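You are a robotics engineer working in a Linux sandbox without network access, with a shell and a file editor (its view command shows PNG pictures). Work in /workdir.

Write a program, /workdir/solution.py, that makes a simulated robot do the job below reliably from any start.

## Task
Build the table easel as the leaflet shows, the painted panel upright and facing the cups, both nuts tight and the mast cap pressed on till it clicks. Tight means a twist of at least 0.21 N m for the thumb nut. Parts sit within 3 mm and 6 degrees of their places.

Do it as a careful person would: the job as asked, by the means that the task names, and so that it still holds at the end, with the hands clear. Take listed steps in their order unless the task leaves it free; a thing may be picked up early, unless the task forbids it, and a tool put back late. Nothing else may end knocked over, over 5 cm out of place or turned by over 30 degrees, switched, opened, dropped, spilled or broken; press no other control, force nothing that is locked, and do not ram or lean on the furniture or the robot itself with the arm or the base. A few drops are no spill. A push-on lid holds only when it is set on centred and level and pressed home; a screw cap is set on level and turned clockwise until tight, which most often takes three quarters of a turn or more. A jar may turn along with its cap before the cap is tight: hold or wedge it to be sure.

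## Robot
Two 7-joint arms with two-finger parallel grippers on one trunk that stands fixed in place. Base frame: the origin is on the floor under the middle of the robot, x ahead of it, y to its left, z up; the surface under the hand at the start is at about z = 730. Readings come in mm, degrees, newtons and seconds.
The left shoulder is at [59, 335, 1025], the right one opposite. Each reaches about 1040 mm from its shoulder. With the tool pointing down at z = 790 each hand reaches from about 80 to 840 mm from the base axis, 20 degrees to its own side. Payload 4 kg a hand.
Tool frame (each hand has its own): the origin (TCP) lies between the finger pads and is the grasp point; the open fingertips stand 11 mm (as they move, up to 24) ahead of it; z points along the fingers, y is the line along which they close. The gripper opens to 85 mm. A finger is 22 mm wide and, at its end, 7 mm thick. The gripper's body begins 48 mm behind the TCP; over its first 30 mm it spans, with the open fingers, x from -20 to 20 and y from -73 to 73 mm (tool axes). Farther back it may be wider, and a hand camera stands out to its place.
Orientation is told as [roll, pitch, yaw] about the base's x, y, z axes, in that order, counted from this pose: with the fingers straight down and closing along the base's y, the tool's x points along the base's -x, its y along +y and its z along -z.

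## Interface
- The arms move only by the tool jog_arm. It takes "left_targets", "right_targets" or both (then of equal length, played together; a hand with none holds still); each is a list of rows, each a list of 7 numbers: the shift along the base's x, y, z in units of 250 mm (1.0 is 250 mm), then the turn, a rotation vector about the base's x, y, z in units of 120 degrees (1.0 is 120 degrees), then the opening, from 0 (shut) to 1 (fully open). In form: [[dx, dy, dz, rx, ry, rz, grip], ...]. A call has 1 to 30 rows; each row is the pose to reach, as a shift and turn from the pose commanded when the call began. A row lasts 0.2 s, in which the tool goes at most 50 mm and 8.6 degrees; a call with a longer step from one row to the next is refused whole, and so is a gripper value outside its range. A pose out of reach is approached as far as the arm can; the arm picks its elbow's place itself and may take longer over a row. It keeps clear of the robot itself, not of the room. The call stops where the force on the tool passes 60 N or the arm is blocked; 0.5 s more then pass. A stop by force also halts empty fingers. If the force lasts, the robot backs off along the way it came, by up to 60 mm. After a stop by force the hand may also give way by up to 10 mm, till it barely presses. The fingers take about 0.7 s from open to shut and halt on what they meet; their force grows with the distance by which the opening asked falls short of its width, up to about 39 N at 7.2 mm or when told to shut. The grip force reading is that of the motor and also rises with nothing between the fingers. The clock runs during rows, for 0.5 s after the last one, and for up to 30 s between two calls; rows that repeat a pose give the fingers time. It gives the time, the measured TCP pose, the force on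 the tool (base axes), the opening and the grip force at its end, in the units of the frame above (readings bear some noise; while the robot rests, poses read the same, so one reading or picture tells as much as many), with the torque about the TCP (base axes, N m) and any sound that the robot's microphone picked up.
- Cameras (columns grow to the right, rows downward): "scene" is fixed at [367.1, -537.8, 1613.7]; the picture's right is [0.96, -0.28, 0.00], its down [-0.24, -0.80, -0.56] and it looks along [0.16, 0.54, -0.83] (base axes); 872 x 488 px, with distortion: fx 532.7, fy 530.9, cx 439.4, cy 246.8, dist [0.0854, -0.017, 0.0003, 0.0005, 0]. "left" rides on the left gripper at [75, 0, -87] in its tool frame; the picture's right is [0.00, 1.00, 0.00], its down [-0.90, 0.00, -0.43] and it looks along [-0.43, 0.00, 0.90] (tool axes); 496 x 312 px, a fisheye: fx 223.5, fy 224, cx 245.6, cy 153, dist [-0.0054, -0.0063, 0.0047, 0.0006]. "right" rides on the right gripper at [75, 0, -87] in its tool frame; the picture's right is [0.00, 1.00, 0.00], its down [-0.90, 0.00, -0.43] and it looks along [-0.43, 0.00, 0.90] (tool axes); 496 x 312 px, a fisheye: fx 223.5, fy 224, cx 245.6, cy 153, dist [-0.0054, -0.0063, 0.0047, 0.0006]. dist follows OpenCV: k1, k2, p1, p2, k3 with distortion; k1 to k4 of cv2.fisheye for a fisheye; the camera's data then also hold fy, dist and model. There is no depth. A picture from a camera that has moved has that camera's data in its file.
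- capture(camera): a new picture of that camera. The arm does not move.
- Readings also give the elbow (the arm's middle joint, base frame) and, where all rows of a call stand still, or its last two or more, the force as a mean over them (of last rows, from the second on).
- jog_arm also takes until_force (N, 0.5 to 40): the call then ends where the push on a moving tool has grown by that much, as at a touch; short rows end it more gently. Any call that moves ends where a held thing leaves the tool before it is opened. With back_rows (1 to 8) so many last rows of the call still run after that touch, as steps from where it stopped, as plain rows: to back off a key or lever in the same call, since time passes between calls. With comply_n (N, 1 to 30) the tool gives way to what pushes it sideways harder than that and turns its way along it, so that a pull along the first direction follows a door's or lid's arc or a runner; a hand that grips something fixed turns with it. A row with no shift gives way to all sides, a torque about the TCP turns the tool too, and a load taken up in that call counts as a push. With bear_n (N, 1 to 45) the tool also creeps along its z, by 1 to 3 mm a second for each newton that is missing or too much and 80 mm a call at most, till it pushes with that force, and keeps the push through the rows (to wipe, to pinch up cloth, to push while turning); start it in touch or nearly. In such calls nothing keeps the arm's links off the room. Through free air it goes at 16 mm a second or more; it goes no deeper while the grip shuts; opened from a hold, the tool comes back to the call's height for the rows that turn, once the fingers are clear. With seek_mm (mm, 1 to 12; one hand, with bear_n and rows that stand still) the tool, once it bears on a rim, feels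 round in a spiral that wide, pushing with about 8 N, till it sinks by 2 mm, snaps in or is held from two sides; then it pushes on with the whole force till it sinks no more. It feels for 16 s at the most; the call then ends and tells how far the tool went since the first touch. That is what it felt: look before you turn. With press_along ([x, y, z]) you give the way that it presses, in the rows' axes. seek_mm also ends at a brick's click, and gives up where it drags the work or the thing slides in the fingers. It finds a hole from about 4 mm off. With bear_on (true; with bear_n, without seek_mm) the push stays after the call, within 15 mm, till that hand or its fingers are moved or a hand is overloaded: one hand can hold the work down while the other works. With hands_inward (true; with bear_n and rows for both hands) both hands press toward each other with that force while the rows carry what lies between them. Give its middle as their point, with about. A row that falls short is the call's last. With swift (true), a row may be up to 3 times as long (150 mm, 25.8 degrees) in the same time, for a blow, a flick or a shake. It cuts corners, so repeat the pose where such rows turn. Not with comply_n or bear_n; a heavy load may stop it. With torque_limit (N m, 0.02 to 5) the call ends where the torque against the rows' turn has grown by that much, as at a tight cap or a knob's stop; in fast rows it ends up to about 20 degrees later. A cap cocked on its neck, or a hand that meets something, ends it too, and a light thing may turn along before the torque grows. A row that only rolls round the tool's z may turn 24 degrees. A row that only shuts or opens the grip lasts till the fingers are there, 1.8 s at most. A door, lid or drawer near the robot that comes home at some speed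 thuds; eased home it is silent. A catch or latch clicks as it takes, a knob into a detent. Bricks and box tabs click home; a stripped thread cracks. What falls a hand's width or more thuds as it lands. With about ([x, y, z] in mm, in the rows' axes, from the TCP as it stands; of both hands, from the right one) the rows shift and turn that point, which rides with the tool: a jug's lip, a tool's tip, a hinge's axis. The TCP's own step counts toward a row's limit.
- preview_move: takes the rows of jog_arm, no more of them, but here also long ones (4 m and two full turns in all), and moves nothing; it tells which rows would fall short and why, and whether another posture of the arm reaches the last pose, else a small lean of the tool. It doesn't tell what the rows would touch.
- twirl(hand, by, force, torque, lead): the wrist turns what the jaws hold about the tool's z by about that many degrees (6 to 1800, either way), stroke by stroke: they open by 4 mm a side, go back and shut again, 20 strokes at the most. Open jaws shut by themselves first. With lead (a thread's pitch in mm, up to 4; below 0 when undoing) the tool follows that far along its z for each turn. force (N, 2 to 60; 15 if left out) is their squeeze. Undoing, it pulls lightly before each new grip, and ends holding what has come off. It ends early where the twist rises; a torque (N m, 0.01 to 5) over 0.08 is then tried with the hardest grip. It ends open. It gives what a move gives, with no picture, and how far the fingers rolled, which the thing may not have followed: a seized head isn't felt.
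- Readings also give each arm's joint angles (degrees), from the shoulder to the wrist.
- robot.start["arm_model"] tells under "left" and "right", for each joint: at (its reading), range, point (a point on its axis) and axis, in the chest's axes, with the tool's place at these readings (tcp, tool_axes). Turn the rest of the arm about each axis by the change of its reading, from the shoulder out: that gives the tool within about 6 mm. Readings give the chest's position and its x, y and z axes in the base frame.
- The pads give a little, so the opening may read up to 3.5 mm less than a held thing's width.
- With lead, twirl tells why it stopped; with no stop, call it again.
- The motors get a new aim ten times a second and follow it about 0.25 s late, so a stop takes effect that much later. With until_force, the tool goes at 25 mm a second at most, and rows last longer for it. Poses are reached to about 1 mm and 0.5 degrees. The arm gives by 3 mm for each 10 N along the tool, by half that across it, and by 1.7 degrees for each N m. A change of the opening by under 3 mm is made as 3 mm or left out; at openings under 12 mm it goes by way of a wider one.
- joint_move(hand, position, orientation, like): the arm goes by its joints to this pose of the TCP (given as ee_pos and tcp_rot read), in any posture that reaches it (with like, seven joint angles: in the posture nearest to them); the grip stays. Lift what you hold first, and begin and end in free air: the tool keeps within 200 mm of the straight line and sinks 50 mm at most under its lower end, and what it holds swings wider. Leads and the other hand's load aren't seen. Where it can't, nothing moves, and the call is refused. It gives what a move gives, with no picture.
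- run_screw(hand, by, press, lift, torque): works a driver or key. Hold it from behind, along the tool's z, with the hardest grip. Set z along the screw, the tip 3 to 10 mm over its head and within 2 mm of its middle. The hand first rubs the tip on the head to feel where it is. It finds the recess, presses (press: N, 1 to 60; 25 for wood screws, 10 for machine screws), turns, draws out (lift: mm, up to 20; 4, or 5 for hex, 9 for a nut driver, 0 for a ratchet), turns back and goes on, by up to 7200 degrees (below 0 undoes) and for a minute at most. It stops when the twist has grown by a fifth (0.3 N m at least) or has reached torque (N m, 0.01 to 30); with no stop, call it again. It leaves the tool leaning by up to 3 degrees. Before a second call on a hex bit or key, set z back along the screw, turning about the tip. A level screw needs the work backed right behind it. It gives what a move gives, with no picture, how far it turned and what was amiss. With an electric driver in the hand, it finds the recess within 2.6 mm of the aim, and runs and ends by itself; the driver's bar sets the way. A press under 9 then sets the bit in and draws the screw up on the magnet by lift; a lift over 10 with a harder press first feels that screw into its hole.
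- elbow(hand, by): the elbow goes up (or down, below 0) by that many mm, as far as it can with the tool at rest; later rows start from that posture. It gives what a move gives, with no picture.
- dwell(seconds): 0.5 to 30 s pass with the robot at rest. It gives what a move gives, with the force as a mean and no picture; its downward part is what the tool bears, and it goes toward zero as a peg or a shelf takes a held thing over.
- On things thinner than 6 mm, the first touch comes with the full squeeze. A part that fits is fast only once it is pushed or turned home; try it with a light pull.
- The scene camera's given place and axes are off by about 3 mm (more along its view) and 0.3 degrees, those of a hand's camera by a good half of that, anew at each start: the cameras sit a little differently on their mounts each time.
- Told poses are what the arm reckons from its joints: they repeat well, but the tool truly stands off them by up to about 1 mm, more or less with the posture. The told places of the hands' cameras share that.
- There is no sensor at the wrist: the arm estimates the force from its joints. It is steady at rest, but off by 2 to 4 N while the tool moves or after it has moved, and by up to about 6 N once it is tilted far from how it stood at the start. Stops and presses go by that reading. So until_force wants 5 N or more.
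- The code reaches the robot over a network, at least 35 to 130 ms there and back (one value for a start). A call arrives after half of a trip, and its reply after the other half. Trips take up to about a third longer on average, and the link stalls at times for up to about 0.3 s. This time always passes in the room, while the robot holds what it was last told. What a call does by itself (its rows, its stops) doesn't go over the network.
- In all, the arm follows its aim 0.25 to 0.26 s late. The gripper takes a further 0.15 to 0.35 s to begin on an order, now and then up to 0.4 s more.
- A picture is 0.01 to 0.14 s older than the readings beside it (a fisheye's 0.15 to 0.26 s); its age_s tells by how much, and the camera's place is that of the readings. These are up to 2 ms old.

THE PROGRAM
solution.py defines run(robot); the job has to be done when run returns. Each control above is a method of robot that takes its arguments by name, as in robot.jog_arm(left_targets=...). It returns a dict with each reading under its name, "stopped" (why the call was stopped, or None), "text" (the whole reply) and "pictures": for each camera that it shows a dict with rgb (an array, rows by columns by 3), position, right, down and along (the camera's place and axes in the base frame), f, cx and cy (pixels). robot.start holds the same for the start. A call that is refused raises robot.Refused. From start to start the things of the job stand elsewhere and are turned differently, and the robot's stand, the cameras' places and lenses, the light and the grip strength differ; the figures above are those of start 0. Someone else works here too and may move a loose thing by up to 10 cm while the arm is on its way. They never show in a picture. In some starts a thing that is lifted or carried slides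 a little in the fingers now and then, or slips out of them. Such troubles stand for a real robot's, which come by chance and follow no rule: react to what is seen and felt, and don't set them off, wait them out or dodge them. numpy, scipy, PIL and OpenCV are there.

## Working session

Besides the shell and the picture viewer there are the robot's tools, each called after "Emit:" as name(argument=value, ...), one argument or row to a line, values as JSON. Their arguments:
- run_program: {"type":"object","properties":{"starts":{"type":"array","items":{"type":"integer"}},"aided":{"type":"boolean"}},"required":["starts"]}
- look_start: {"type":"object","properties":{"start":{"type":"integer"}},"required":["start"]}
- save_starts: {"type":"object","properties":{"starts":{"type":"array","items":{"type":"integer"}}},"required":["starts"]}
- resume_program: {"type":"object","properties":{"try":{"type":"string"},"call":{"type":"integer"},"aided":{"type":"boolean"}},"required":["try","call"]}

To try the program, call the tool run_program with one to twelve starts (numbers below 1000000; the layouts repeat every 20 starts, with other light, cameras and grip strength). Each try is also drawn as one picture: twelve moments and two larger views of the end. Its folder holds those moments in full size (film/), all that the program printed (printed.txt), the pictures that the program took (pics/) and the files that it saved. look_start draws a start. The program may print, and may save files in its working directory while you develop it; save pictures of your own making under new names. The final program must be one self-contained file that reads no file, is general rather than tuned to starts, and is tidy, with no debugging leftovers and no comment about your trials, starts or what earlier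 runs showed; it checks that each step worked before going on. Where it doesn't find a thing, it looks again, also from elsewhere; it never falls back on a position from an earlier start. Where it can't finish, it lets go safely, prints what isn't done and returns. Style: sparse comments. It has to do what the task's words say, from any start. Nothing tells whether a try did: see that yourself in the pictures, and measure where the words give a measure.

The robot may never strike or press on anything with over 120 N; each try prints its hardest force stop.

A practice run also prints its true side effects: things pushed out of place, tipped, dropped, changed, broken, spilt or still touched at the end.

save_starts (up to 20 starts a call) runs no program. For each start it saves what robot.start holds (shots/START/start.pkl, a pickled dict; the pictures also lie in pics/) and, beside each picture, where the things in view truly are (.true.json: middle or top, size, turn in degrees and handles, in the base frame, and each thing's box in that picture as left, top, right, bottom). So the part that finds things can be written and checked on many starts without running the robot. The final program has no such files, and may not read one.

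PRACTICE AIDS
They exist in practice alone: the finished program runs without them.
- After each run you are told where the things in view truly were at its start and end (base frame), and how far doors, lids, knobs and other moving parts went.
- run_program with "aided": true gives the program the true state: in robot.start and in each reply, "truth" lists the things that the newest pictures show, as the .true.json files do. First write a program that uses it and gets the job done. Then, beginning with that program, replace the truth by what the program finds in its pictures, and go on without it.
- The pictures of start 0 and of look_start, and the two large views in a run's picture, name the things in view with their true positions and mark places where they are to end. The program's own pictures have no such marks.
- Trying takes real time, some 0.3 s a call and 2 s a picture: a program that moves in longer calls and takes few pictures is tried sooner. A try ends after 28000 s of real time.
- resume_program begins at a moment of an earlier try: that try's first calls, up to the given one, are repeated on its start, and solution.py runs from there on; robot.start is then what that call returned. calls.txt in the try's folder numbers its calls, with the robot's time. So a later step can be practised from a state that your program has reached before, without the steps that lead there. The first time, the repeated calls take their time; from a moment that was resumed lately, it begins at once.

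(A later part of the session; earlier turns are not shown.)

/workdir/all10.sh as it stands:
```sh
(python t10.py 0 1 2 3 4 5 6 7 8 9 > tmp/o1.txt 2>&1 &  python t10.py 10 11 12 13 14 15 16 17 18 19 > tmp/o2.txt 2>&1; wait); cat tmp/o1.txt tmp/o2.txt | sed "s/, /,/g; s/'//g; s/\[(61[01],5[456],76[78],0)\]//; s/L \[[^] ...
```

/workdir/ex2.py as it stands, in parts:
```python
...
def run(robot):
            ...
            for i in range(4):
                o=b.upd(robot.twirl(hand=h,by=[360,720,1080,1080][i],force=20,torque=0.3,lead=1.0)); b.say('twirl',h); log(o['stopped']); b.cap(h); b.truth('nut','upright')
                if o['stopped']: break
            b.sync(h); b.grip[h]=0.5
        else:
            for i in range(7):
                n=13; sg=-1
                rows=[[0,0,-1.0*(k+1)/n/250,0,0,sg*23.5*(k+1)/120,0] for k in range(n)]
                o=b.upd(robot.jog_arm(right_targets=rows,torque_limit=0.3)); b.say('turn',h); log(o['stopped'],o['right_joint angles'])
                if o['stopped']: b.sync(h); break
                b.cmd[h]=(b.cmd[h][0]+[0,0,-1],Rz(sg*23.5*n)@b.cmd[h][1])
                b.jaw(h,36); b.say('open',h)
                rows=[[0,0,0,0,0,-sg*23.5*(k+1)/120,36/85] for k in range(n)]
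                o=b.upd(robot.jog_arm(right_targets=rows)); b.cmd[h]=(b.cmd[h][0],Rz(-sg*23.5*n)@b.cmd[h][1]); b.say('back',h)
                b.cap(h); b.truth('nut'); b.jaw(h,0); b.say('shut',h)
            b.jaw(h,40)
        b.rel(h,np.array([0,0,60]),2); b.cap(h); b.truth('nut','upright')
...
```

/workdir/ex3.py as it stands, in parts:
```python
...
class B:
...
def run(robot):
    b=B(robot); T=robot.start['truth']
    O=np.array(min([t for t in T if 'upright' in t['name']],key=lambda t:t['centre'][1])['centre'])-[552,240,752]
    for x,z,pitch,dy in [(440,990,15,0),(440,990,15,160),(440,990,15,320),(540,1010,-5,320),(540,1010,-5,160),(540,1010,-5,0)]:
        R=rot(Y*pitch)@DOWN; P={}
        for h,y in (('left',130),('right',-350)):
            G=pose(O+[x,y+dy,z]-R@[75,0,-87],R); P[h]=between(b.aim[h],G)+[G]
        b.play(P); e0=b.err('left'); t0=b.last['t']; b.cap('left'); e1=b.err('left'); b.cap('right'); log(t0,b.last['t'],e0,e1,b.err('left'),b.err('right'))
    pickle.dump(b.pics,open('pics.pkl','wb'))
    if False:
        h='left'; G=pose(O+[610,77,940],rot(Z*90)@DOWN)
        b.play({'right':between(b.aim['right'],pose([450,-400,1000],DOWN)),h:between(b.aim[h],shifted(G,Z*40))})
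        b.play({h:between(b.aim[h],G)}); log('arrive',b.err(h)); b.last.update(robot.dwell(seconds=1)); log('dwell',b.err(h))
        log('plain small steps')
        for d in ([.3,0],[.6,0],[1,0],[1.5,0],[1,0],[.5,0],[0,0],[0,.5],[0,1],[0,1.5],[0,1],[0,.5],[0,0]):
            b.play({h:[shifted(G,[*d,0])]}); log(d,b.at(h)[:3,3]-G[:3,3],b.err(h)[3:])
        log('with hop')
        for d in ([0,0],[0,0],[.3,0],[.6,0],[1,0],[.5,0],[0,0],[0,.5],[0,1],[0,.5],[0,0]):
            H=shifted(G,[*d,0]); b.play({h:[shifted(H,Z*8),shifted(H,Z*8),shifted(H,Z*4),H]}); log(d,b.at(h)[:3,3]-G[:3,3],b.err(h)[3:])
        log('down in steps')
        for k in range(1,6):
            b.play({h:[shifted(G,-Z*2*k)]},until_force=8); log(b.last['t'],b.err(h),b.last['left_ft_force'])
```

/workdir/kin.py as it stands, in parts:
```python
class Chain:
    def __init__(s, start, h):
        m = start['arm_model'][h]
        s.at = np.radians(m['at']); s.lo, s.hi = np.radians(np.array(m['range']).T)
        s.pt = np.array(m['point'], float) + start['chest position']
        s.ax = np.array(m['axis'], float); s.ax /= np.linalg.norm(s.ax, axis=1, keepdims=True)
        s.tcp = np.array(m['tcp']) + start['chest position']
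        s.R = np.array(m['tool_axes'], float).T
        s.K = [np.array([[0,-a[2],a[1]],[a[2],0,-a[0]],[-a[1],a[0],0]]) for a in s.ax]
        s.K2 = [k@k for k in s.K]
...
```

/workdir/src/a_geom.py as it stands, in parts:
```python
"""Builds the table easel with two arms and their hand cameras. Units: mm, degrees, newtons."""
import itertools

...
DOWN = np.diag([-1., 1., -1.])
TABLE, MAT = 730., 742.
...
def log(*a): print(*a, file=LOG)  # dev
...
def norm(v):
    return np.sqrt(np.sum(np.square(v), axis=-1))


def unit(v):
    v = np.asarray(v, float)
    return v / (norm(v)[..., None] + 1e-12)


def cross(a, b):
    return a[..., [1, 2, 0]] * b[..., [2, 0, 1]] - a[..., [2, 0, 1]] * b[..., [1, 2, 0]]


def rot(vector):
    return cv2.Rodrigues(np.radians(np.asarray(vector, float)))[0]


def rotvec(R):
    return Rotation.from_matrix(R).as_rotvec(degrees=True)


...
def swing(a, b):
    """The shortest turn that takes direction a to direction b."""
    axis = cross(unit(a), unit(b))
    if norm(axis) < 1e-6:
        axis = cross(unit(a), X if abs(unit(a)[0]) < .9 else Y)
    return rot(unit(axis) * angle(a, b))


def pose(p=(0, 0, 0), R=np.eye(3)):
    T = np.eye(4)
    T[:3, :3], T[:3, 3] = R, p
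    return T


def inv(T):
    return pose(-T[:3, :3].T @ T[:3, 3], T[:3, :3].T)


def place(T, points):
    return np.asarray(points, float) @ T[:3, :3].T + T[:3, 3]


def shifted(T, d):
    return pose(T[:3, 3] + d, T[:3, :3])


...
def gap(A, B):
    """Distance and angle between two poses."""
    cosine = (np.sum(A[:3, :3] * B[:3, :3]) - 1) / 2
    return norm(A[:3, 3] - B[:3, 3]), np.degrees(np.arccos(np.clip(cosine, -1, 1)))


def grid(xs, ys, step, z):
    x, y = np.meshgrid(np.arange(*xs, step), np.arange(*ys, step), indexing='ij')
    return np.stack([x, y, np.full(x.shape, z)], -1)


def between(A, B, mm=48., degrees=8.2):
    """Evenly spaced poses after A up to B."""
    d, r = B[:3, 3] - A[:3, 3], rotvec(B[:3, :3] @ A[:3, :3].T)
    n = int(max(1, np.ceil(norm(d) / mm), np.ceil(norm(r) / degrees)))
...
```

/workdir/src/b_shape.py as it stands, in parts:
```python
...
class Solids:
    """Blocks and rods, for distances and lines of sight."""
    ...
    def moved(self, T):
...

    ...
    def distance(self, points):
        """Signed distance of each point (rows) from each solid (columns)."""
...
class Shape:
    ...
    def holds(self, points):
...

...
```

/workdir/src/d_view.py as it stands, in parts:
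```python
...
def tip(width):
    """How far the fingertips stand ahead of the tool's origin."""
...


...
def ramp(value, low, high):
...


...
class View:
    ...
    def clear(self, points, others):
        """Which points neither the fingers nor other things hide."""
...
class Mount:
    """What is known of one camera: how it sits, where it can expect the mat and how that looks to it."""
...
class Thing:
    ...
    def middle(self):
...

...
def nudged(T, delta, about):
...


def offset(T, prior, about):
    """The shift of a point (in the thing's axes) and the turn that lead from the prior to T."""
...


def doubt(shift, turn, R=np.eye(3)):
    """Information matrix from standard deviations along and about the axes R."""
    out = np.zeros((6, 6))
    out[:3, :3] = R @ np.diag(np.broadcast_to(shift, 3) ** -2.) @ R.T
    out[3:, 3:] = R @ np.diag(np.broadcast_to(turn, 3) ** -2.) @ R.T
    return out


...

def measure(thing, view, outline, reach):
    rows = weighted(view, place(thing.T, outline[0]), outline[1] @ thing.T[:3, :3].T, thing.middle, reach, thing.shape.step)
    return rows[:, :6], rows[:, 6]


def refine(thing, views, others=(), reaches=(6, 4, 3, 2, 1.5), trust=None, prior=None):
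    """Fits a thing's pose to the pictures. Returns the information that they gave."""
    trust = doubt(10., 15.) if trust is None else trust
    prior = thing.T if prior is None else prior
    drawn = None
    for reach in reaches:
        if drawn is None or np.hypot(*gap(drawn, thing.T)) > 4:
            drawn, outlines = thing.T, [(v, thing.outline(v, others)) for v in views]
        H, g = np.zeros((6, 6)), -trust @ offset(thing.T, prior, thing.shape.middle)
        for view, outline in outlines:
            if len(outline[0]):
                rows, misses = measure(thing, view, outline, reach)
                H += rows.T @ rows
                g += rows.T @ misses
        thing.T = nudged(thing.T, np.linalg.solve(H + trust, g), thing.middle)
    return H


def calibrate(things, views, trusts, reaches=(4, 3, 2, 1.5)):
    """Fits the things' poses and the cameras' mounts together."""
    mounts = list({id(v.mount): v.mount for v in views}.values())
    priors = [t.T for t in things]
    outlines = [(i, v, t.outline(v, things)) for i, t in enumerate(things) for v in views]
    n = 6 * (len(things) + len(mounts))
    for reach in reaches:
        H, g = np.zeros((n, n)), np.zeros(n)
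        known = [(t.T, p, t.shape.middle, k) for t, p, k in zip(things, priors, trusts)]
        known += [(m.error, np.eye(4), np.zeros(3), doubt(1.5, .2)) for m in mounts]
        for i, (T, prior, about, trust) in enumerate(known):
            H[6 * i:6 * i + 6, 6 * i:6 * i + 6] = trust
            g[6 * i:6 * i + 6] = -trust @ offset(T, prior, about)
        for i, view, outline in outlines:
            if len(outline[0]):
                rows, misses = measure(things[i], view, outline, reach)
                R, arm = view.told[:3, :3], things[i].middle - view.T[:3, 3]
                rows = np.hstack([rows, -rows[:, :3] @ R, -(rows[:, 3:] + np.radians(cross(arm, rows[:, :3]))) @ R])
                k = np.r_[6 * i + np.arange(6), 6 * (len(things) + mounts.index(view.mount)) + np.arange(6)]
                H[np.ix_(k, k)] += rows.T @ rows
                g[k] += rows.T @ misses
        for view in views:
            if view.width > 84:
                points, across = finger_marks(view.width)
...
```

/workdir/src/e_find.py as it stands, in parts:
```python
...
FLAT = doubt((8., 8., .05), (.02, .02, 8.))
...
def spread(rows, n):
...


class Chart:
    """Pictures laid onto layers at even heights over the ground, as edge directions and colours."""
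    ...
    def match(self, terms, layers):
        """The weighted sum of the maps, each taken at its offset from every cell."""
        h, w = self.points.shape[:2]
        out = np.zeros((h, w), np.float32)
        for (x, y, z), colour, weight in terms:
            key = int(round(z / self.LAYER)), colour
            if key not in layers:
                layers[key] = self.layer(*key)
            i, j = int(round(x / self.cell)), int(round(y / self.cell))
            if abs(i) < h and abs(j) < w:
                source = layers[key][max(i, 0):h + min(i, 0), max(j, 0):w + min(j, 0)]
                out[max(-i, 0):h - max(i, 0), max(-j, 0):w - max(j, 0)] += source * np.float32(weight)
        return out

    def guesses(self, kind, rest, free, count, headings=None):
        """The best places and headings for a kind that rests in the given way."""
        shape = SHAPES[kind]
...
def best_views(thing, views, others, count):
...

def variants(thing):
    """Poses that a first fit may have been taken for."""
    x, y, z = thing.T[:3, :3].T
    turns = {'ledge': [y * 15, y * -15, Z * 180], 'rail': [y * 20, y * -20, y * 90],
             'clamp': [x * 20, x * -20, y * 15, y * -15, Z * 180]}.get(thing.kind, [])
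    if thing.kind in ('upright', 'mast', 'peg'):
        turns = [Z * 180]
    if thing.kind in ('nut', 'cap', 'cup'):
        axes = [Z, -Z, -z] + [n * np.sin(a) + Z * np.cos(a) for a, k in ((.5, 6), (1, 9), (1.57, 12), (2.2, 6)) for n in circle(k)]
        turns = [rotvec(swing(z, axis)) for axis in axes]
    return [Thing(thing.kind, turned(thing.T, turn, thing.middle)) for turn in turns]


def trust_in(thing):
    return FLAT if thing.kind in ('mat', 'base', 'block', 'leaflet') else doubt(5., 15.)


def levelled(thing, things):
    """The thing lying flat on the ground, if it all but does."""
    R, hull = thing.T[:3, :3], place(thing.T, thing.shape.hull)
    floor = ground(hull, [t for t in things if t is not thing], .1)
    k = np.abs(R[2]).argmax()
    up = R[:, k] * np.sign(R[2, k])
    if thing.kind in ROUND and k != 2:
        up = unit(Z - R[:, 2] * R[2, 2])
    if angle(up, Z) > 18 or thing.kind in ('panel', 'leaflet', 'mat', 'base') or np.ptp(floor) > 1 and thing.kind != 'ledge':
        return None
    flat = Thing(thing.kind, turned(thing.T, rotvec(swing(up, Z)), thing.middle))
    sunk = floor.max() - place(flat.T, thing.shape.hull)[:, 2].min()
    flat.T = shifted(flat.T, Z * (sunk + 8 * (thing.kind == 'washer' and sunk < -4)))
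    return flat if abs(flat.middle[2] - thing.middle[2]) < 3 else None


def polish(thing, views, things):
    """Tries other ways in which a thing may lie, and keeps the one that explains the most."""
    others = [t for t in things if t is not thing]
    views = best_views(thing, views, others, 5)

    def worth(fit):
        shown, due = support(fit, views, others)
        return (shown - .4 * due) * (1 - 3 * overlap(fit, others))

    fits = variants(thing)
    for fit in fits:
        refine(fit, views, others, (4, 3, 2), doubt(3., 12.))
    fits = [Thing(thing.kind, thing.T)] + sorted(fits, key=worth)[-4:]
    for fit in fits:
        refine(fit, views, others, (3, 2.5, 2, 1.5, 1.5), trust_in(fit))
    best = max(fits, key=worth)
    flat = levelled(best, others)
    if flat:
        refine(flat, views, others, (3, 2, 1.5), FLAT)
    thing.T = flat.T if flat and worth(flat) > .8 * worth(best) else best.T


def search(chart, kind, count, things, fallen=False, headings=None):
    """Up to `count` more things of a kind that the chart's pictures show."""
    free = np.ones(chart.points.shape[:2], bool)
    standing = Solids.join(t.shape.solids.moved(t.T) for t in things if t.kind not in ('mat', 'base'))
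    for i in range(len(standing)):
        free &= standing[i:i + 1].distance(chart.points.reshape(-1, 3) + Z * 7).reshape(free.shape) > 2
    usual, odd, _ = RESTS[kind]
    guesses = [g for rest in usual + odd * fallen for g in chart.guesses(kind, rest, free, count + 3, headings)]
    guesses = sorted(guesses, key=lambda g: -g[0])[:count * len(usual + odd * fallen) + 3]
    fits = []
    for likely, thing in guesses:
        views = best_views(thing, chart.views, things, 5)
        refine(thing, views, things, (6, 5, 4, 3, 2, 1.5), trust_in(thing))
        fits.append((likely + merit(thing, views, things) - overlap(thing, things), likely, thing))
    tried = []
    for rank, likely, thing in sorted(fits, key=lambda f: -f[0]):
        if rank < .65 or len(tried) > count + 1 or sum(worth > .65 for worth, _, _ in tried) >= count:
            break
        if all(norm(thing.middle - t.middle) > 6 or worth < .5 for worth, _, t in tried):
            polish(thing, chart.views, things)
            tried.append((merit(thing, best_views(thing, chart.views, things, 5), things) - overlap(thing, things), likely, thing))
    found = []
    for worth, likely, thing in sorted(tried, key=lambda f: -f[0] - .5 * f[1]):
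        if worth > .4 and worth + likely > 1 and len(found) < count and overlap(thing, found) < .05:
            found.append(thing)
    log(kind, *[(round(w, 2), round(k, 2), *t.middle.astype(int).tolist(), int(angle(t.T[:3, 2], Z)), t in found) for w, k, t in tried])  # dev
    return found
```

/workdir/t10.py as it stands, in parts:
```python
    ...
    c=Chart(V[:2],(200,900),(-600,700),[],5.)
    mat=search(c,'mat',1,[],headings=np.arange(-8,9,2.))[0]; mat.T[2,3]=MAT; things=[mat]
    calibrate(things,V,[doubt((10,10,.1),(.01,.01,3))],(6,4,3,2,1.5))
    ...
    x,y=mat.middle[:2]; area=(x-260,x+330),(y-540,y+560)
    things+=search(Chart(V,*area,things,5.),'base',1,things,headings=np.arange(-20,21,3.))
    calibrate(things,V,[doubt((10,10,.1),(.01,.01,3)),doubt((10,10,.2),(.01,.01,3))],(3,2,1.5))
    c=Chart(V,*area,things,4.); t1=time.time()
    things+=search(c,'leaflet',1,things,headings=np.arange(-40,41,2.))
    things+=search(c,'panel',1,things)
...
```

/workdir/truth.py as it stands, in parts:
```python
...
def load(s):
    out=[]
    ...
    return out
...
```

```bash
cd /workdir && python - <<'E'
s=open('src/e_find.py').read()
s=s.replace("def search(chart, kind, count, things, fallen=False, headings=None):",'''def landmark(chart, kind, things, headings=None):
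    """The mat, the easel's base or the leaflet, or None."""
    free = chart.points[..., 2] < TABLE + 6 if kind == 'leaflet' else chart.points[..., 2] > 0
    for likely, thing in chart.guesses(kind, RESTS[kind][0][0], free, 1, headings):
        log(kind, round(likely, 2), thing.middle)  # dev
        if likely > .58:
            refine(thing, best_views(thing, chart.views, things, 6), things, (7, 6, 5, 4, 3, 2, 1.5), FLAT)
            return thing


def search(chart, kind, count, things, fallen=False):''')
s=s.replace("chart.guesses(kind, rest, free, count + 3, headings)]","chart.guesses(kind, rest, free, count + 3)]")
s=s.replace("def variants(thing):","def variants(thing, fallen):")
s=s.replace("        turns = [rotvec(swing(z, axis)) for axis in axes]","        turns = [rotvec(swing(z, axis)) for axis in axes if fallen or axis[2] > -.3]")
s=s.replace("def polish(thing, views, things):","def polish(thing, views, things, fallen=False):").replace("variants(thing)\n","variants(thing, fallen)\n").replace("polish(thing, chart.views, things)","polish(thing, chart.views, things, fallen)")
s=s.replace("""def trust_in(thing):
    return FLAT if thing.kind in ('mat', 'base', 'block', 'leaflet') else doubt(5., 15.)
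""","""def trust_in(thing):
    if thing.kind == 'washer':
        return doubt(5., 2.)
    return FLAT if thing.kind in ('mat', 'base', 'block', 'leaflet') else doubt(5., 15.)
""")
s=s.replace("thing.kind in ('panel', 'leaflet', 'mat', 'base') or","thing.kind == 'panel' or")
open('src/e_find.py','w').write(s)
s=open('t10.py').read()
s=s.replace("search(c,'mat',1,[],headings=np.arange(-8,9,2.))[0]","landmark(c,'mat',[],np.arange(-8,9,2.))")
s=s.replace("search(Chart(V,*area,things,5.),'base',1,things,headings=np.arange(-20,21,3.))","[landmark(Chart(V,*area,things,5.),'base',things,np.arange(-20,21,3.))]")
s=s.replace("search(c,'leaflet',1,things,headings=np.arange(-40,41,2.))","[landmark(c,'leaflet',things,np.arange(-40,41,2.))]")
open('t10.py','w').write(s)
s=open('src/d_view.py').read()
a=s.index("def refine("); b=s.index("def calibrate(")
s=s[:a]+'''def refine(thing, views, others=(), reaches=(6, 4, 3, 2, 1.5), trust=None, prior=None, riders=()):
    """Fits a thing's pose to the pictures. Its riders move with it and count as a part of it."""
    trust = doubt(10., 15.) if trust is None else trust
    prior = thing.T if prior is None else prior
    drawn = None
    for reach in reaches:
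        if drawn is None or np.hypot(*gap(drawn, thing.T)) > 4:
            drawn, outlines = thing.T, [(t, v, t.outline(v, others)) for t in (thing, *riders) for v in views]
        H, g = trust.copy(), -trust @ offset(thing.T, prior, thing.shape.middle)
        for part, view, outline in outlines:
            if len(outline[0]):
                rows, misses = measure(part, view, outline, reach, thing.middle)
                H += rows.T @ rows
                g += rows.T @ misses
        delta, about = np.linalg.solve(H, g), thing.middle
        for part in (thing, *riders):
            part.T = nudged(part.T, delta, about)


'''+s[b:]
s=s.replace("""def measure(thing, view, outline, reach):
    rows = weighted(view, place(thing.T, outline[0]), outline[1] @ thing.T[:3, :3].T, thing.middle, reach, thing.shape.step)""","""def measure(thing, view, outline, reach, about):
    rows = weighted(view, place(thing.T, outline[0]), outline[1] @ thing.T[:3, :3].T, about, reach, thing.shape.step)""")
s=s.replace("measure(things[i], view, outline, reach)","measure(things[i], view, outline, reach, things[i].middle)")
s=s.replace('''def doubt(shift, turn, R=np.eye(3)):
    """Information matrix from standard deviations along and about the axes R."""''','''def doubt(shift, turn, R=np.eye(3), pivot=np.zeros(3)):
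    """Information matrix from standard deviations along and about the axes R, at a pivot beside a thing's middle."""''')
s=s.replace("""    return out


def weighted""","""    lever = np.eye(6)
    lever[:3, 3:] = np.radians(cross(np.eye(3), pivot)).T
    return lever.T @ out @ lever


def weighted""")
open('src/d_view.py','w').write(s)
E
cat > src/f_arm.py <<'E'


# ---------------------------------------------------------------- an arm's reach and bulk

WRIST, REACH = 309.5, 726.


def beads(start, end, radius):
    n = int(np.ceil(norm(np.subtract(end, start)) / radius)) + 1
    return np.column_stack([np.linspace(start, end, n), np.full(n, radius)])


def packed(x, y, z):
    """Rows of centre and radius: balls that fill a block, and points on its corners."""
    T, half, _ = box(x, y, z)
    r = half.min()
    centres = itertools.product(*[np.linspace(r - h, h - r, int(np.ceil((h - r) * 1.4 / r)) + 1) for h in half])
    corners = np.array(list(itertools.product(SIDES, repeat=3))) * half
    return np.vstack([[(*c, r) for c in centres], np.c_[corners, np.zeros(8)]]) + np.r_[T[:3, 3], 0]


@functools.lru_cache(None)
def hand_balls(width):
    """The gripper, its camera and the wrist as balls, each as large as it has to be kept clear."""
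    w, t = width / 2, tip(width)
    pad = packed(10.5, (w, w + 7), (t - 37.5, t - .7))
    links = np.vstack([packed(7, (w + 6, w + 13), (t - 45, t - 7)), packed(14, (w + 5, w + 30), (t - 57, t - 42)),
                       *[beads((x, w + 26, t - 48), (x, 62, -78), 8) for x in (-5, 5)],
                       *[beads((x, w + 7, t - 47), (x, 13, -80), 6) for x in (-13.5, 13.5)]]) + [0, 0, 0, .7]
    finger = np.vstack([pad, links])
    body = np.vstack([packed(20, 42, (-100, -50)), packed((-56, -28), 20, (-122, -84)), packed((66, 100), 16, (-118, -84)),
                      packed((38, 78), 48, (-176, -136)), beads((0, 0, -125), (0, 0, -290), 47), [(0, 0, -WRIST, 62)]])
    return np.vstack([finger, finger * [1, -1, 1, 1], body + [0, 0, 0, 3]])


def load_balls(thing, hold):
    points = np.vstack([spread(thing.shape.hull, 120), spread(thing.shape.faces[:, 0], 120)])
    return np.c_[place(hold, points), np.zeros(len(points))]


class Room:
    """What must not be touched."""

    def __init__(self, things, extra=()):
        self.groups = [t.shape.bulk.moved(t.T) for t in things] + list(extra)
        self.bounds = []
        for g in self.groups:
            size = np.einsum('mij,mj->mi', np.abs(g.T[:, :3, :3]), g.half)
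            self.bounds.append([(g.T[:, :3, 3] - size).min(0), (g.T[:, :3, 3] + size).max(0)])
        self.bounds = np.reshape(self.bounds, (-1, 2, 3))

    def touches(self, points, radii):
        low, high = points - radii[:, None], points + radii[:, None]
        if low[:, 2].min() < TABLE:
            return True
        for i in np.flatnonzero((self.bounds[:, 0] < high.max(0)).all(1) & (self.bounds[:, 1] > low.min(0)).all(1)):
            near = ((high > self.bounds[i, 0]) & (low < self.bounds[i, 1])).all(1)
            if near.any() and (self.groups[i].distance(points[near]) < radii[near, None]).any():
                return True
        return False

    def admits(self, balls, poses, margins=0.):
        poses, margins = np.array(poses), np.broadcast_to(margins, len(poses))
        for k in range(0, len(poses), 6):
            T = poses[k:k + 6]
            points = balls[:, :3] @ T[:, :3, :3].transpose(0, 2, 1) + T[:, None, :3, 3]
            if self.touches(points.reshape(-1, 3), (balls[:, 3] + margins[k:k + 6, None]).ravel()):
                return False
        return True


def glide(A, B, spin=0):
    """Poses after A up to B. The tool swings the short way and rolls `spin` whole turns more than it has to."""
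    lean = rotvec(swing(A[:3, 2], B[:3, 2]))
    x = B[:3, 0] @ rot(lean) @ A[:3, :3]
    roll = np.degrees(np.arctan2(x[1], x[0])) + 360 * spin
    d = B[:3, 3] - A[:3, 3]
    n = int(max(1, np.ceil(norm(d) / 45), np.ceil(np.hypot(norm(lean), roll) / 8.2)))
    return [pose(A[:3, 3] + d * k, rot(lean * k) @ A[:3, :3] @ rot(Z * roll * k)) for k in np.arange(1, n + 1) / n]


class Arm:
    def __init__(self, start, name):
        self.name, self.side = name, 1 if name == 'left' else -1
        model, chest = start['arm_model'][name], pose(start['chest position'], np.transpose(start['chest axes']))
        self.zero, (self.low, self.high) = np.radians(model['at']), np.radians(np.transpose(model['range']))
        self.points, self.axes = place(chest, model['point']), unit(np.array(model['axis']) @ chest[:3, :3].T)
        u, _, vt = np.linalg.svd(np.transpose(model['tool_axes']))
        self.tool = chest @ pose(model['tcp'], u @ vt)
        self.shoulder = place(chest, [59, 335 * self.side, 0])
        self.mount, self.thing, self.hold = Mount(), None, None
        self.read(start)
        self.aim, self.grip = self.at, 85.

    def read(self, reply):
        def value(key):
            return np.array(reply[f'{self.name}_{key}'], float)
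        self.at = pose(value('ee_pos'), Rotation.from_euler('xyz', value('tcp_rot'), degrees=True).as_matrix() @ DOWN)
        self.q, self.opening = np.radians(value('joint angles')), float(value('opening'))
        self.force, self.moment = value('ft_force'), value('moment')

    def forward(self, q):
        R, t, points, axes = np.eye(3), np.zeros(3), np.zeros((7, 3)), np.zeros((7, 3))
        for i, turn in enumerate(self.axes * (q - self.zero)[:, None]):
            points[i], axes[i] = R @ self.points[i] + t, R @ self.axes[i]
            R = R @ cv2.Rodrigues(turn)[0]
            t = points[i] - R @ self.points[i]
        return pose(t, R) @ self.tool, points, axes

    def follow(self, q, poses):
        """The postures in which the arm takes the poses, as far as it can."""
        postures = []
        T, points, axes = self.forward(q)
        for goal in poses:
            for _ in range(6):
                miss = np.r_[(goal[:3, 3] - T[:3, 3]) / 1000, cv2.Rodrigues(goal[:3, :3] @ T[:3, :3].T)[0].ravel()]
                if norm(miss[:3]) < .002 and norm(miss[3:]) < .006:
                    break
                J = np.hstack([cross(axes, T[:3, 3] - points) / 1000, axes]).T
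                q = q + J.T @ np.linalg.solve(J @ J.T + 1e-5 * np.eye(6), miss)
                T, points, axes = self.forward(q)
            else:
                break
            if np.any(q < self.low + .09) or np.any(q > self.high - .09) or points[3, 1] * self.side < 90 and points[3, 0] < 220:
                break
            postures.append(q)
        return postures

    def stretch(self, T):
        return norm(T[..., :3, 3] - WRIST * T[..., :3, 2] - self.shoulder)

    def within_reach(self, T, reach=REACH - 8):
        out = T[:3, 3] - WRIST * T[:3, 2] - self.shoulder
        level = np.sqrt(max(reach ** 2 - out[2] ** 2, 0)) - norm(out[:2])
        return T if level > 0 else shifted(T, unit(out * [1, 1, 0]) * level)

    def bulk(self):
        points = self.forward(self.q)[1]
        wrist = place(self.at, -Z * WRIST)
        links = [(self.shoulder, points[3], 80), (points[3], wrist, 80), (wrist, place(self.at, Z * 40), 125)]
        return Solids.of([rod(r, 0, norm(b - a), a, unit(b - a)) for a, b, r in links])

    def takes(self, q, poses, room):
        """The last posture, if the arm can follow the poses with its forearm clear."""
        postures = self.follow(q, poses)
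        if len(postures) == len(poses):
            balls = np.vstack([beads(self.forward(p)[1][3], place(T, -Z * WRIST), 60) for p, T in zip(postures[::-2], poses[::-2])])
            if not room.touches(balls[:, :3], balls[:, 3]):
                return postures[-1]

    def route(self, q, A, B, balls, room):
        """A clear way from A to B over whatever stands between, and the posture at its end."""
        for spin in (0, *sorted(SIDES, key=lambda s: len(glide(A, B, s)))[:1]):
            blind = 0
            for rise in (0, 40, 90, 150, 220, 290):
                height = min(A[2, 3], B[2, 3]) + rise
                a, b = (shifted(T, Z * max(0, height - T[2, 3])) for T in (A, B))
                path = (between(A, a, 45) if gap(A, a)[0] else []) + glide(a, b, spin) + (between(b, B, 45) if gap(b, B)[0] else [])
                path = [self.within_reach(T, max(REACH - 8, self.stretch(A), self.stretch(B))) for T in path]
                path = [T for pair in zip([A] + path, path) for T in between(*pair, 49.5, 8.5)]
                fine = np.array([T for pair in zip([A] + path, path) for T in between(*pair, 16, 4.2)])
                away = np.array([min(np.dot(gap(T, end), (1, 2)) for end in (A, B)) for T in fine])
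                if room.admits(balls, fine, np.minimum(away / 4, 14)):
                    end = self.takes(q, path, room)
                    if end is not None:
                        return path, end
                    blind += 1
                    if blind > 1:
                        break
        return None, None
E
cat > src/g_plan.py <<'E'


# ---------------------------------------------------------------- grips and plans

# For each kind: the closing axes with the widths across them, the spots to grip, and how far the tips go past a spot.
HOLDS = {
    'upright': ([(Y, 20), (X, 20)], [(0, 0, 80), (0, 0, 105)], (0, 4, 8)),
    'mast': ([(Y, 22), (X, 14)], [(0, 0, 32), (0, 0, 42)], (-3, -1, 2, 5)),
    'peg': ([(X, 15.6)], [(0, 0, -9), (0, 0, -12)], (2.5, 4, 6)),
    'ledge': ([(X, 50), (Z, 20)], [(-7, y, 10) for y in (0, -22, 22)], (2, 7)),
    'rail': ([(X, 26), (Z, 22)], [(0, y, 11) for y in (0, -25, 25, -45, 45)], (2, 8)),
    'washer': ([(X, 22)], [(0, 0, 2)], (1.5, 3.5, 5)),
    'nut': ([(X, 27.2)], [(0, 0, 8.5), (0, 0, 11)], (1, 3, 6)),
    'cap': ([(X, 21)], [(0, 0, 7), (0, 0, 10)], (1, 3, 5)),
    'cup': ([(X, 38)], [(0, 0, 18), (0, 0, 25)], (4, 8)),
    'panel': ([(X, 4)], [(0, y, z) for y in (-46, -36, 36, 46) for z in (138, 120)], (8,)),
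    'clamp': ([(Y, 40), (X, 52)], [(-12, 0, 6), (-18, 0, 6)], (-1, 2, 5)),
}
PAD = grid((-9.5, 10), (-36, -1), 1.5, 0.).reshape(-1, 3)[:, [0, 2, 1]]
STANDOFF = 55.


class Grip:
    def __init__(self, kind, axis, width, spot, depth, R):
        shape = SHAPES[kind]
        self.width, self.spot = width, np.array(spot, float)
        self.T = pose(self.spot + R[:, 2] * (depth - tip(width)), R)
        pads = [place(self.T, PAD + Z * tip(width) + Y * s * (width / 2 - .15)) for s in SIDES]
        touch = shape.holds(pads[0]) & shape.holds(pads[1])
        self.cost = np.inf
        if touch.sum() >= 5:
            contact = pads[0][touch]
            firm = norm(contact - contact.mean(0)).mean()
            self.cost = 40 / firm + norm(cross(contact.mean(0) - shape.middle, axis)) / 8


@functools.lru_cache(None)
def grips(kind):
    axes, spots, depths = HOLDS[kind]
    found = []
    for (axis, width), spot, depth, flip in itertools.product(axes, spots, depths, SIDES[kind in ROUND:]):
        if (kind, width) == ('ledge', 20):
            spot = (8, spot[1], 10)
        for a in np.arange(0, 360, 7.5 if kind in ROUND else 15):
            grip = Grip(kind, axis, width, spot, depth, rot(axis * a) @ swing(Y, axis) @ rot(Z * (90 - 90 * flip)))
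            balls = hand_balls(width + 3)
            if grip.cost < 40 and (SHAPES[kind].bulk.distance(place(grip.T, balls[:, :3])) > balls[:, 3:]).all():
                found.append(grip)
    return found


def twins(kind):
    """The turns that leave a part as it was."""
    if kind in ROUND:
        turns = [rot(Z * a) for a in range(0, 360, 15)]
    else:
        turns = [rot(Z * a) for a in ((0, 180) if kind in ('upright', 'mast', 'rail') else (0,))]
    return np.array([pose(R=R) for R in turns])


def strain(arm, tools):
    """How ill the tool poses suit the arm."""
    lean = np.degrees(np.arccos(np.clip(-tools[..., 2, 2], -1, 1)))
    stretch, outward = arm.stretch(tools), unit((tools[..., :3, 3] - arm.shoulder) * [1, 1, 0])
    cost = (lean / 22) ** 2 + 8 * ramp(stretch, 660, REACH) ** 2 + 1.5 * np.sum(tools[..., :3, 0] * outward, -1)
    cost += 8 * ramp(-np.sum(tools[..., :3, 2] * outward, -1), .4, .9) + 3 * ramp(-tools[..., 1, 3] * arm.side, -100, 250)
    return np.where((stretch < REACH) & (stretch > 290) & (lean < 100), cost, np.inf)


def backed(T, distance=STANDOFF):
    return shifted(T, -T[:3, 2] * distance)


def gape(room, grip, tool):
    """An opening with which the empty hand can come to this pose or leave it, or None."""
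    if room.admits(hand_balls(grip.width), [tool], .6):
        for extra in (14, 9):
            width = min(85, max(grip.width + extra, 12))
            if room.admits(hand_balls(width), [backed(tool, d) for d in (0, 7, 15, 25, 40, STANDOFF)], [.6, 1, 1.5, 2, 3, 4]):
                return width


class Plan:
    """Which hand takes a thing how, and how it turns it on the way. Poses are the part's unless they are named tool."""

    def __init__(self, arm, grip, taken, given, gapes):
        self.arm, self.grip, self.taken, self.given, self.gapes = arm, grip, taken, given, gapes


def lifted(arm, thing, tool):
    return arm.within_reach(shifted(tool, Z * (45 if thing.kind == 'panel' else 30)), REACH + 4)


def plan(arms, room, thing, track, tries=40):
    """A way to take a thing and to bring it along a track of poses, or None."""
    options, same = grips(thing.kind), twins(thing.kind)
    tools = same[None] @ np.array([g.T for g in options])[:, None]
    takes, gives, track = thing.T @ tools, track[-1] @ tools, np.array(track)
    start = track[0] @ tools
    ranked = []
    for n, arm in enumerate(arms):
        take = strain(arm, takes) + np.array([g.cost for g in options])[:, None]
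        give = (strain(arm, gives) + strain(arm, start)) / 2 + taste(thing.kind, gives, tools)
        for k in np.flatnonzero(np.isfinite(take.min(1) + give.min(1))):
            cost = take[k][:, None] + give[k] - 1.2 * np.einsum('ia,ja->ij', takes[k, :, :3, 0], gives[k, :, :3, 0])
            i, j = np.nonzero(np.isfinite(cost))
            ranked.append(np.column_stack([cost[i, j], np.full((len(i), 2), (n, k)), i, j]))
    ranked = np.vstack([np.zeros((0, 5))] + ranked)
    whole = Room([thing], room.groups)
    own = Room([thing])

    @functools.lru_cache(None)
    def can_take(k, i):
        width = gape(room, options[k], takes[k, i])
        if width and own.admits(hand_balls(width), [backed(takes[k, i], d) for d in (10, 25, STANDOFF)]):
            if room.admits(hand_balls(options[k].width), [shifted(takes[k, i], Z * d) for d in (8, 18, 30)], 1):
                return width

    @functools.lru_cache(None)
    def can_give(k, j):
        width = gape(room, options[k], gives[k, j])
        way = [T for pair in zip(track, track[1:]) for T in between(*pair, 12)]
        if width and room.admits(hand_balls(options[k].width), np.array([track[0]] + way) @ tools[k, j], 1):
            return width

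    @functools.lru_cache(None)
    def reached(n, k, i):
        arm, tool = arms[n], takes[k, i]
        q = arm.route(arm.q, arm.aim, backed(tool), hand_balls(can_take(k, i)), whole)[1]
        return None if q is None else arm.takes(q, between(backed(tool), tool) + between(tool, lifted(arm, thing, tool)), room)

    failures = {}
    for n, k, i, j in ranked[np.argsort(ranked[:, 0]), 1:].astype(int).tolist():
        if not (can_take(k, i) and can_give(k, j)):
            continue
        ends = [(n, end, *np.round(T[:3, [0, 2]] * 2).ravel()) for end, T in enumerate((takes[k, i], gives[k, j]))]
        if max(failures.get(end, 0) for end in ends) > 2:
            continue
        arm, grip, q = arms[n], options[k], reached(n, k, i)
        if q is not None:
            balls = np.vstack([hand_balls(grip.width), load_balls(thing, inv(tools[k, i]))])
            q = arm.route(q, lifted(arm, thing, takes[k, i]), start[k, j], balls, room)[1]
            way = [T for pair in zip(track, track[1:]) for T in between(*pair)] @ tools[k, j]
            if q is not None and arm.takes(q, [*way, backed(gives[k, j], STANDOFF / 2), backed(gives[k, j])], room) is not None:
                return Plan(arm, grip, tools[k, i], tools[k, j], (can_take(k, i), can_give(k, j)))
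        end = ends[reached(n, k, i) is not None]
        failures[end] = failures.get(end, 0) + 1
        tries -= 1
        if not tries:
            break


def taste(kind, gives, tools):
    """What speaks against a way of holding a part while it goes in, apart from the arm's strain."""
    cost = np.zeros(tools.shape[:2])
    if kind == 'upright':
        cost += 10 * ramp(tools[..., 2, 0], -.2, .2)
    return cost
E
sed -i 's/^import itertools/import functools\nimport itertools/' src/a_geom.py
python - <<'E'
import pickle,numpy as np
s=pickle.load(open('/workdir/shots/1/start.pkl','rb'))
print(s.keys()); print(s['arm_model']['left']); print(s['left_elbow'],s['chest position'])
for n in (0,5,9,14): s=pickle.load(open('/workdir/shots/%d/start.pkl'%n,'rb')); print(s['chest position'],s['left_ee_pos'],s['right_ee_pos'],s['left_elbow'])
E
bash all10.sh | cut -c1-150; grep -h leaflet tmp/log?.txt tmp/log1?.txt | tr '\n' ' '
```

```text
dict_keys(['stopped', 'text', 't', 'left_ee_pos', 'left_tcp_rot', 'left_ft_force', 'left_moment', 'left_opening', 'left_grasp_force', 'left_joint angles', 'left_elbow', 'right_ee_pos', 'right_tcp_rot', 'right_ft_force', 'right_moment', 'right_opening', 'right_grasp_force', 'right_joint angles', 'right_elbow', 'chest position', 'chest axes', 'pictures', 'arm_model'])
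{'at': [-8.96, 31.04, -43.27, 83.56, 21.56, 73.87, 143.77], 'range': [[-175.0, 175.0], [-126.0, 126.0], [-175.0, 175.0], [2.0, 145.0], [-175.0, 175.0], [-117.0, 117.0], [-175.0, 175.0]], 'point': [[60.0, 330.0, -128.4], [59.2, 335.3, 0.0], [165.3, 358.5, 180.2], [269.5, 370.2, 362.7], [428.2, 246.8, 307.2], [510.3, 186.6, 277.9], [510.2, 186.3, 110.4]], 'axis': [[0.0, 0.0, -1.0], [-0.1558, 0.9878, 0.0], [0.5094, 0.0803, 0.8568], [0.4667, 0.8107, -0.3535], [0.7755, -0.5672, -0.2771], [0.5902, 0.8072, -0.0005], [0.0004, -0.0009, -1.0]], 'slides': [False, False, False, False, False, False, False], 'tcp': [510.3, 186.2, -31.6], 'tool_axes': [[-1.0, -0.0009, -0.0004], [-0.0009, 1.0, -0.0009], [0.0004, -0.0009, -1.0]]}
[269.0, 369.7, 1387.8] [-0.1, -0.1, 1024.8]
[0.1, 0.1, 1024.8] [485.8, 244.1, 1021.1] [419.1, -189.4, 1079.4] [205.0, 354.0, 1419.0]
[-0.1, 0.0, 1024.8] [489.9, 235.0, 1019.5] [499.5, -213.6, 1011.5] [273.0, 459.0, 1364.2]
[0.0, -0.1, 1024.7] [453.8, 299.8, 1046.4] [535.8, -89.1, 989.1] [192.1, 469.1, 1398.9]
[-0.0, -0.1, 1025.0] [523.0, 145.8, 1019.9] [490.2, -235.5, 1009.8] [272.9, 329.0, 1388.0]
0 0 15 s   cap [0] blk [(583,431,742,0)] [cup 222.0 tilt 0/0]
1 0 15 s   cap [6]  []
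2 0 15 s   cap [0]  []
3 0 15 s   cap [89]  []
4 0 15 s   cap [5]  []
5 0 16 s   cap [0]  [nut 0.7 tilt 39/29]
6 0 15 s   cap [0]  []
7 0 16 s   cap [90]  [nut 3.0 tilt 89/90]
8 0 14 s   cap [1]  []
9 0 15 s   cap [0]  []
10 0 15 s   cap [89]  [cup 1.3 tilt 27/22]
11 0 17 s   cap [0]  [nut 0.7 tilt 54/50,nut 2.4 tilt 84/90]
12 0 17 s   cap [89] blk [(583,427,742,0)] [cup 4.4 tilt 8/0]
13 0 15 s   cap [89]  [clamp 2.4 tilt 5/6]
14 0 15 s   cap [0]  [cup 0.6 tilt 32/27,cup 2.7 tilt 0/0,mast 2.6 tilt 90/90,clamp 3.5 tilt 34/25]
15 0 15 s   cap [0]  [nut 0.9 tilt 54/50]
Traceback (most recent call last):
  File "/workdir/t10.py",line 15,in <module>
    things+=search(c,panel,1,things)
            ~~~~~~^^^^^^^^^^^^^^^^^^^^
  File "<string>",line 846,in search
  File "<string>",line 127,in join
  File "<string>",line 846,in <genexpr>
AttributeError: NoneType object has no attribute kind
leaflet 0.85 [890.73 114.53 858.24] leaflet 0.82 [820.48   2.55 858.24] leaflet 0.74 [849.28 154.03 858.24] leaflet 0.8 [810.26 222.43 858.24] leaflet 0.81 [744.58 -21.5  858.24] leaflet 0.86 [786.24 123.06 858.24] leaflet 0.89 [798.45  38.51 858.24] leaflet 0.8 [874.53 164.91 858.24] leaflet 0.84 [766.83 104.8  858.24] leaflet 0.7 [878.65 107.01 858.24] leaflet 0.88 [736.37 166.26 858.24] leaflet 0.85 [770.75  -7.49 858.24] leaflet 0.79 [802.12  14.81 858.24] leaflet 0.82 [914.54  79.96 858.24] leaflet 0.81 [968.51  28.01 858.24] leaflet 0.83 [828.61 107.05 858.24] leaflet 0.54 [948.54  25.02 858.24] leaflet (0.34, 0.8, 908, 73, 858, 30, False) (0.41, 0.62, 499, 285, 869, 30, True) (0.38, 0.59, 500, -99, 869, 29, False) leaflet (0.67, 0.87, 856, 144, 858, 30, True) leaflet (0.62, 0.87, 792, 198, 858, 29, True) (0.49, 0.62, 797, 131, 858, 30, False) (0.51, 0.6, 790, 227, 858, 30, False) 
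```

```bash
cd /workdir && grep -h -E 'STOP|!!' runs/*/log.txt | cut -c1-200 | sed 's/[0-9.]\+/N/g' | sort | uniq -c | sort -rn | head; grep -h -i -E 'reach|torque|twist' runs/*/log.txt | sed 's/.* op [0-9.]* [0-9.]*//' | cut -c1-220 | sed 's/[0-9.]\+/N/g' | sort | uniq -c | sort -rn | head -8; grep -h -E '^(turn|back|shut|open)' runs/011_start25/log.txt | cut -c1-130 | sed 's/, /,/g' | tail -12
```

```text
      8 STOP ow N (left hand): the force on the tool changed by as much
      5 STOP ow N (right hand): the force on the tool changed by as muc
      4 STOP ow N (left hand): the force on the tool changed by as much as was asked; the commanded pose now lies on the row's line, as far along as the tool got
      3 STOP ow N (left hand): the force on the tool changed by as muc
      2 STOP ow N (right hand): the force on the tool changed by as much as was asked; the commanded pose now lies on the row's line, as far along as the tool got
      2 STOP ow N (left hand): the arm was blocked (upper arm on someth
      2 !! None ['right hand out of reach, approached as far as the arm can: row N (row N: joint N at its end (N is at the shoulder); short by N mm and N degrees)']
      1 STOP stopped in row N (left hand): the held thing left the tool; the commanded pose is now the measured one
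      1 STOP stopped in row N (left hand): the force on the tool changed by as much as was asked; the commanded pose now lies on the row's line, as far along as th
      1 STOP ow N (left hand): the force on the tool passed its limit a
      4  right hand out of reach, approached as far as the arm can: row N (row N: joint N at its end (N is at the shoulder); short by N mm and N degrees)
      2 !! None ['right hand out of reach, approached as far as the arm can: row N (row N: joint N at its end (N is at the shoulder); short by N mm and N degrees)']
      1  left hand out of reach, approached as far as the arm can: row N (row N: joint N at its end (N is at the shoulder); short by N mm and N degrees)
turn t 145.1 [560.5,-34.5,968.4] [-0.1,-0.2,54.5] F [0.3,-0.3,-0.6] M [-0.07,-0.19,0.02] op 27.2 40.0
open t 146.5 [560.5,-34.5,968.4] [-0.1,-0.2,54.6] F [0.2,-0.3,-0.5] M [-0.05,-0.15,0.0] op 36.4 0.1
back t 151.5 [561.6,-35.2,968.7] [0.1,0.1,0.1] F [-0.8,1.0,-1.5] M [-0.23,-0.14,-0.1] op 36.4 0.0
shut t 153.1 [560.8,-34.0,968.2] [0.1,0.1,0.0] F [-0.4,0.0,-2.1] M [-0.08,-0.09,-0.12] op 27.6 39.5
turn t 160.6 [560.5,-34.5,967.2] [0.0,-0.1,54.5] F [0.0,0.2,-0.1] M [-0.08,0.01,-0.05] op 27.6 39.5
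open t 161.9 [560.5,-34.5,967.2] [0.0,-0.1,54.6] F [0.0,0.2,-0.2] M [-0.01,-0.04,-0.05] op 36.9 0.0
back t 167.0 [561.0,-35.0,967.6] [0.0,0.0,0.5] F [-1.1,0.2,-0.2] M [0.03,-0.16,-0.03] op 36.9 0.0
shut t 168.6 [560.5,-34.4,966.9] [0.0,0.1,-0.1] F [-1.6,0.2,0.0] M [0.05,-0.21,0.0] op 28.1 39.2
turn t 173.8 [560.9,-34.5,966.0] [0.0,0.1,54.7] F [-1.5,0.7,-0.1] M [-0.13,-0.09,0.03] op 28.1 39.9
open t 175.2 [560.9,-34.7,966.1] [0.0,0.1,54.7] F [-1.0,0.9,-0.3] M [-0.14,-0.2,0.01] op 36.9 0.0
back t 180.2 [560.9,-34.9,966.3] [0.0,0.0,0.2] F [-1.6,0.9,-0.1] M [-0.1,-0.31,-0.02] op 36.9 0.1
shut t 181.6 [560.7,-34.8,966.2] [0.0,0.0,0.2] F [-1.0,1.0,0.3] M [-0.11,-0.24,-0.03] op 28.1 39.7
```

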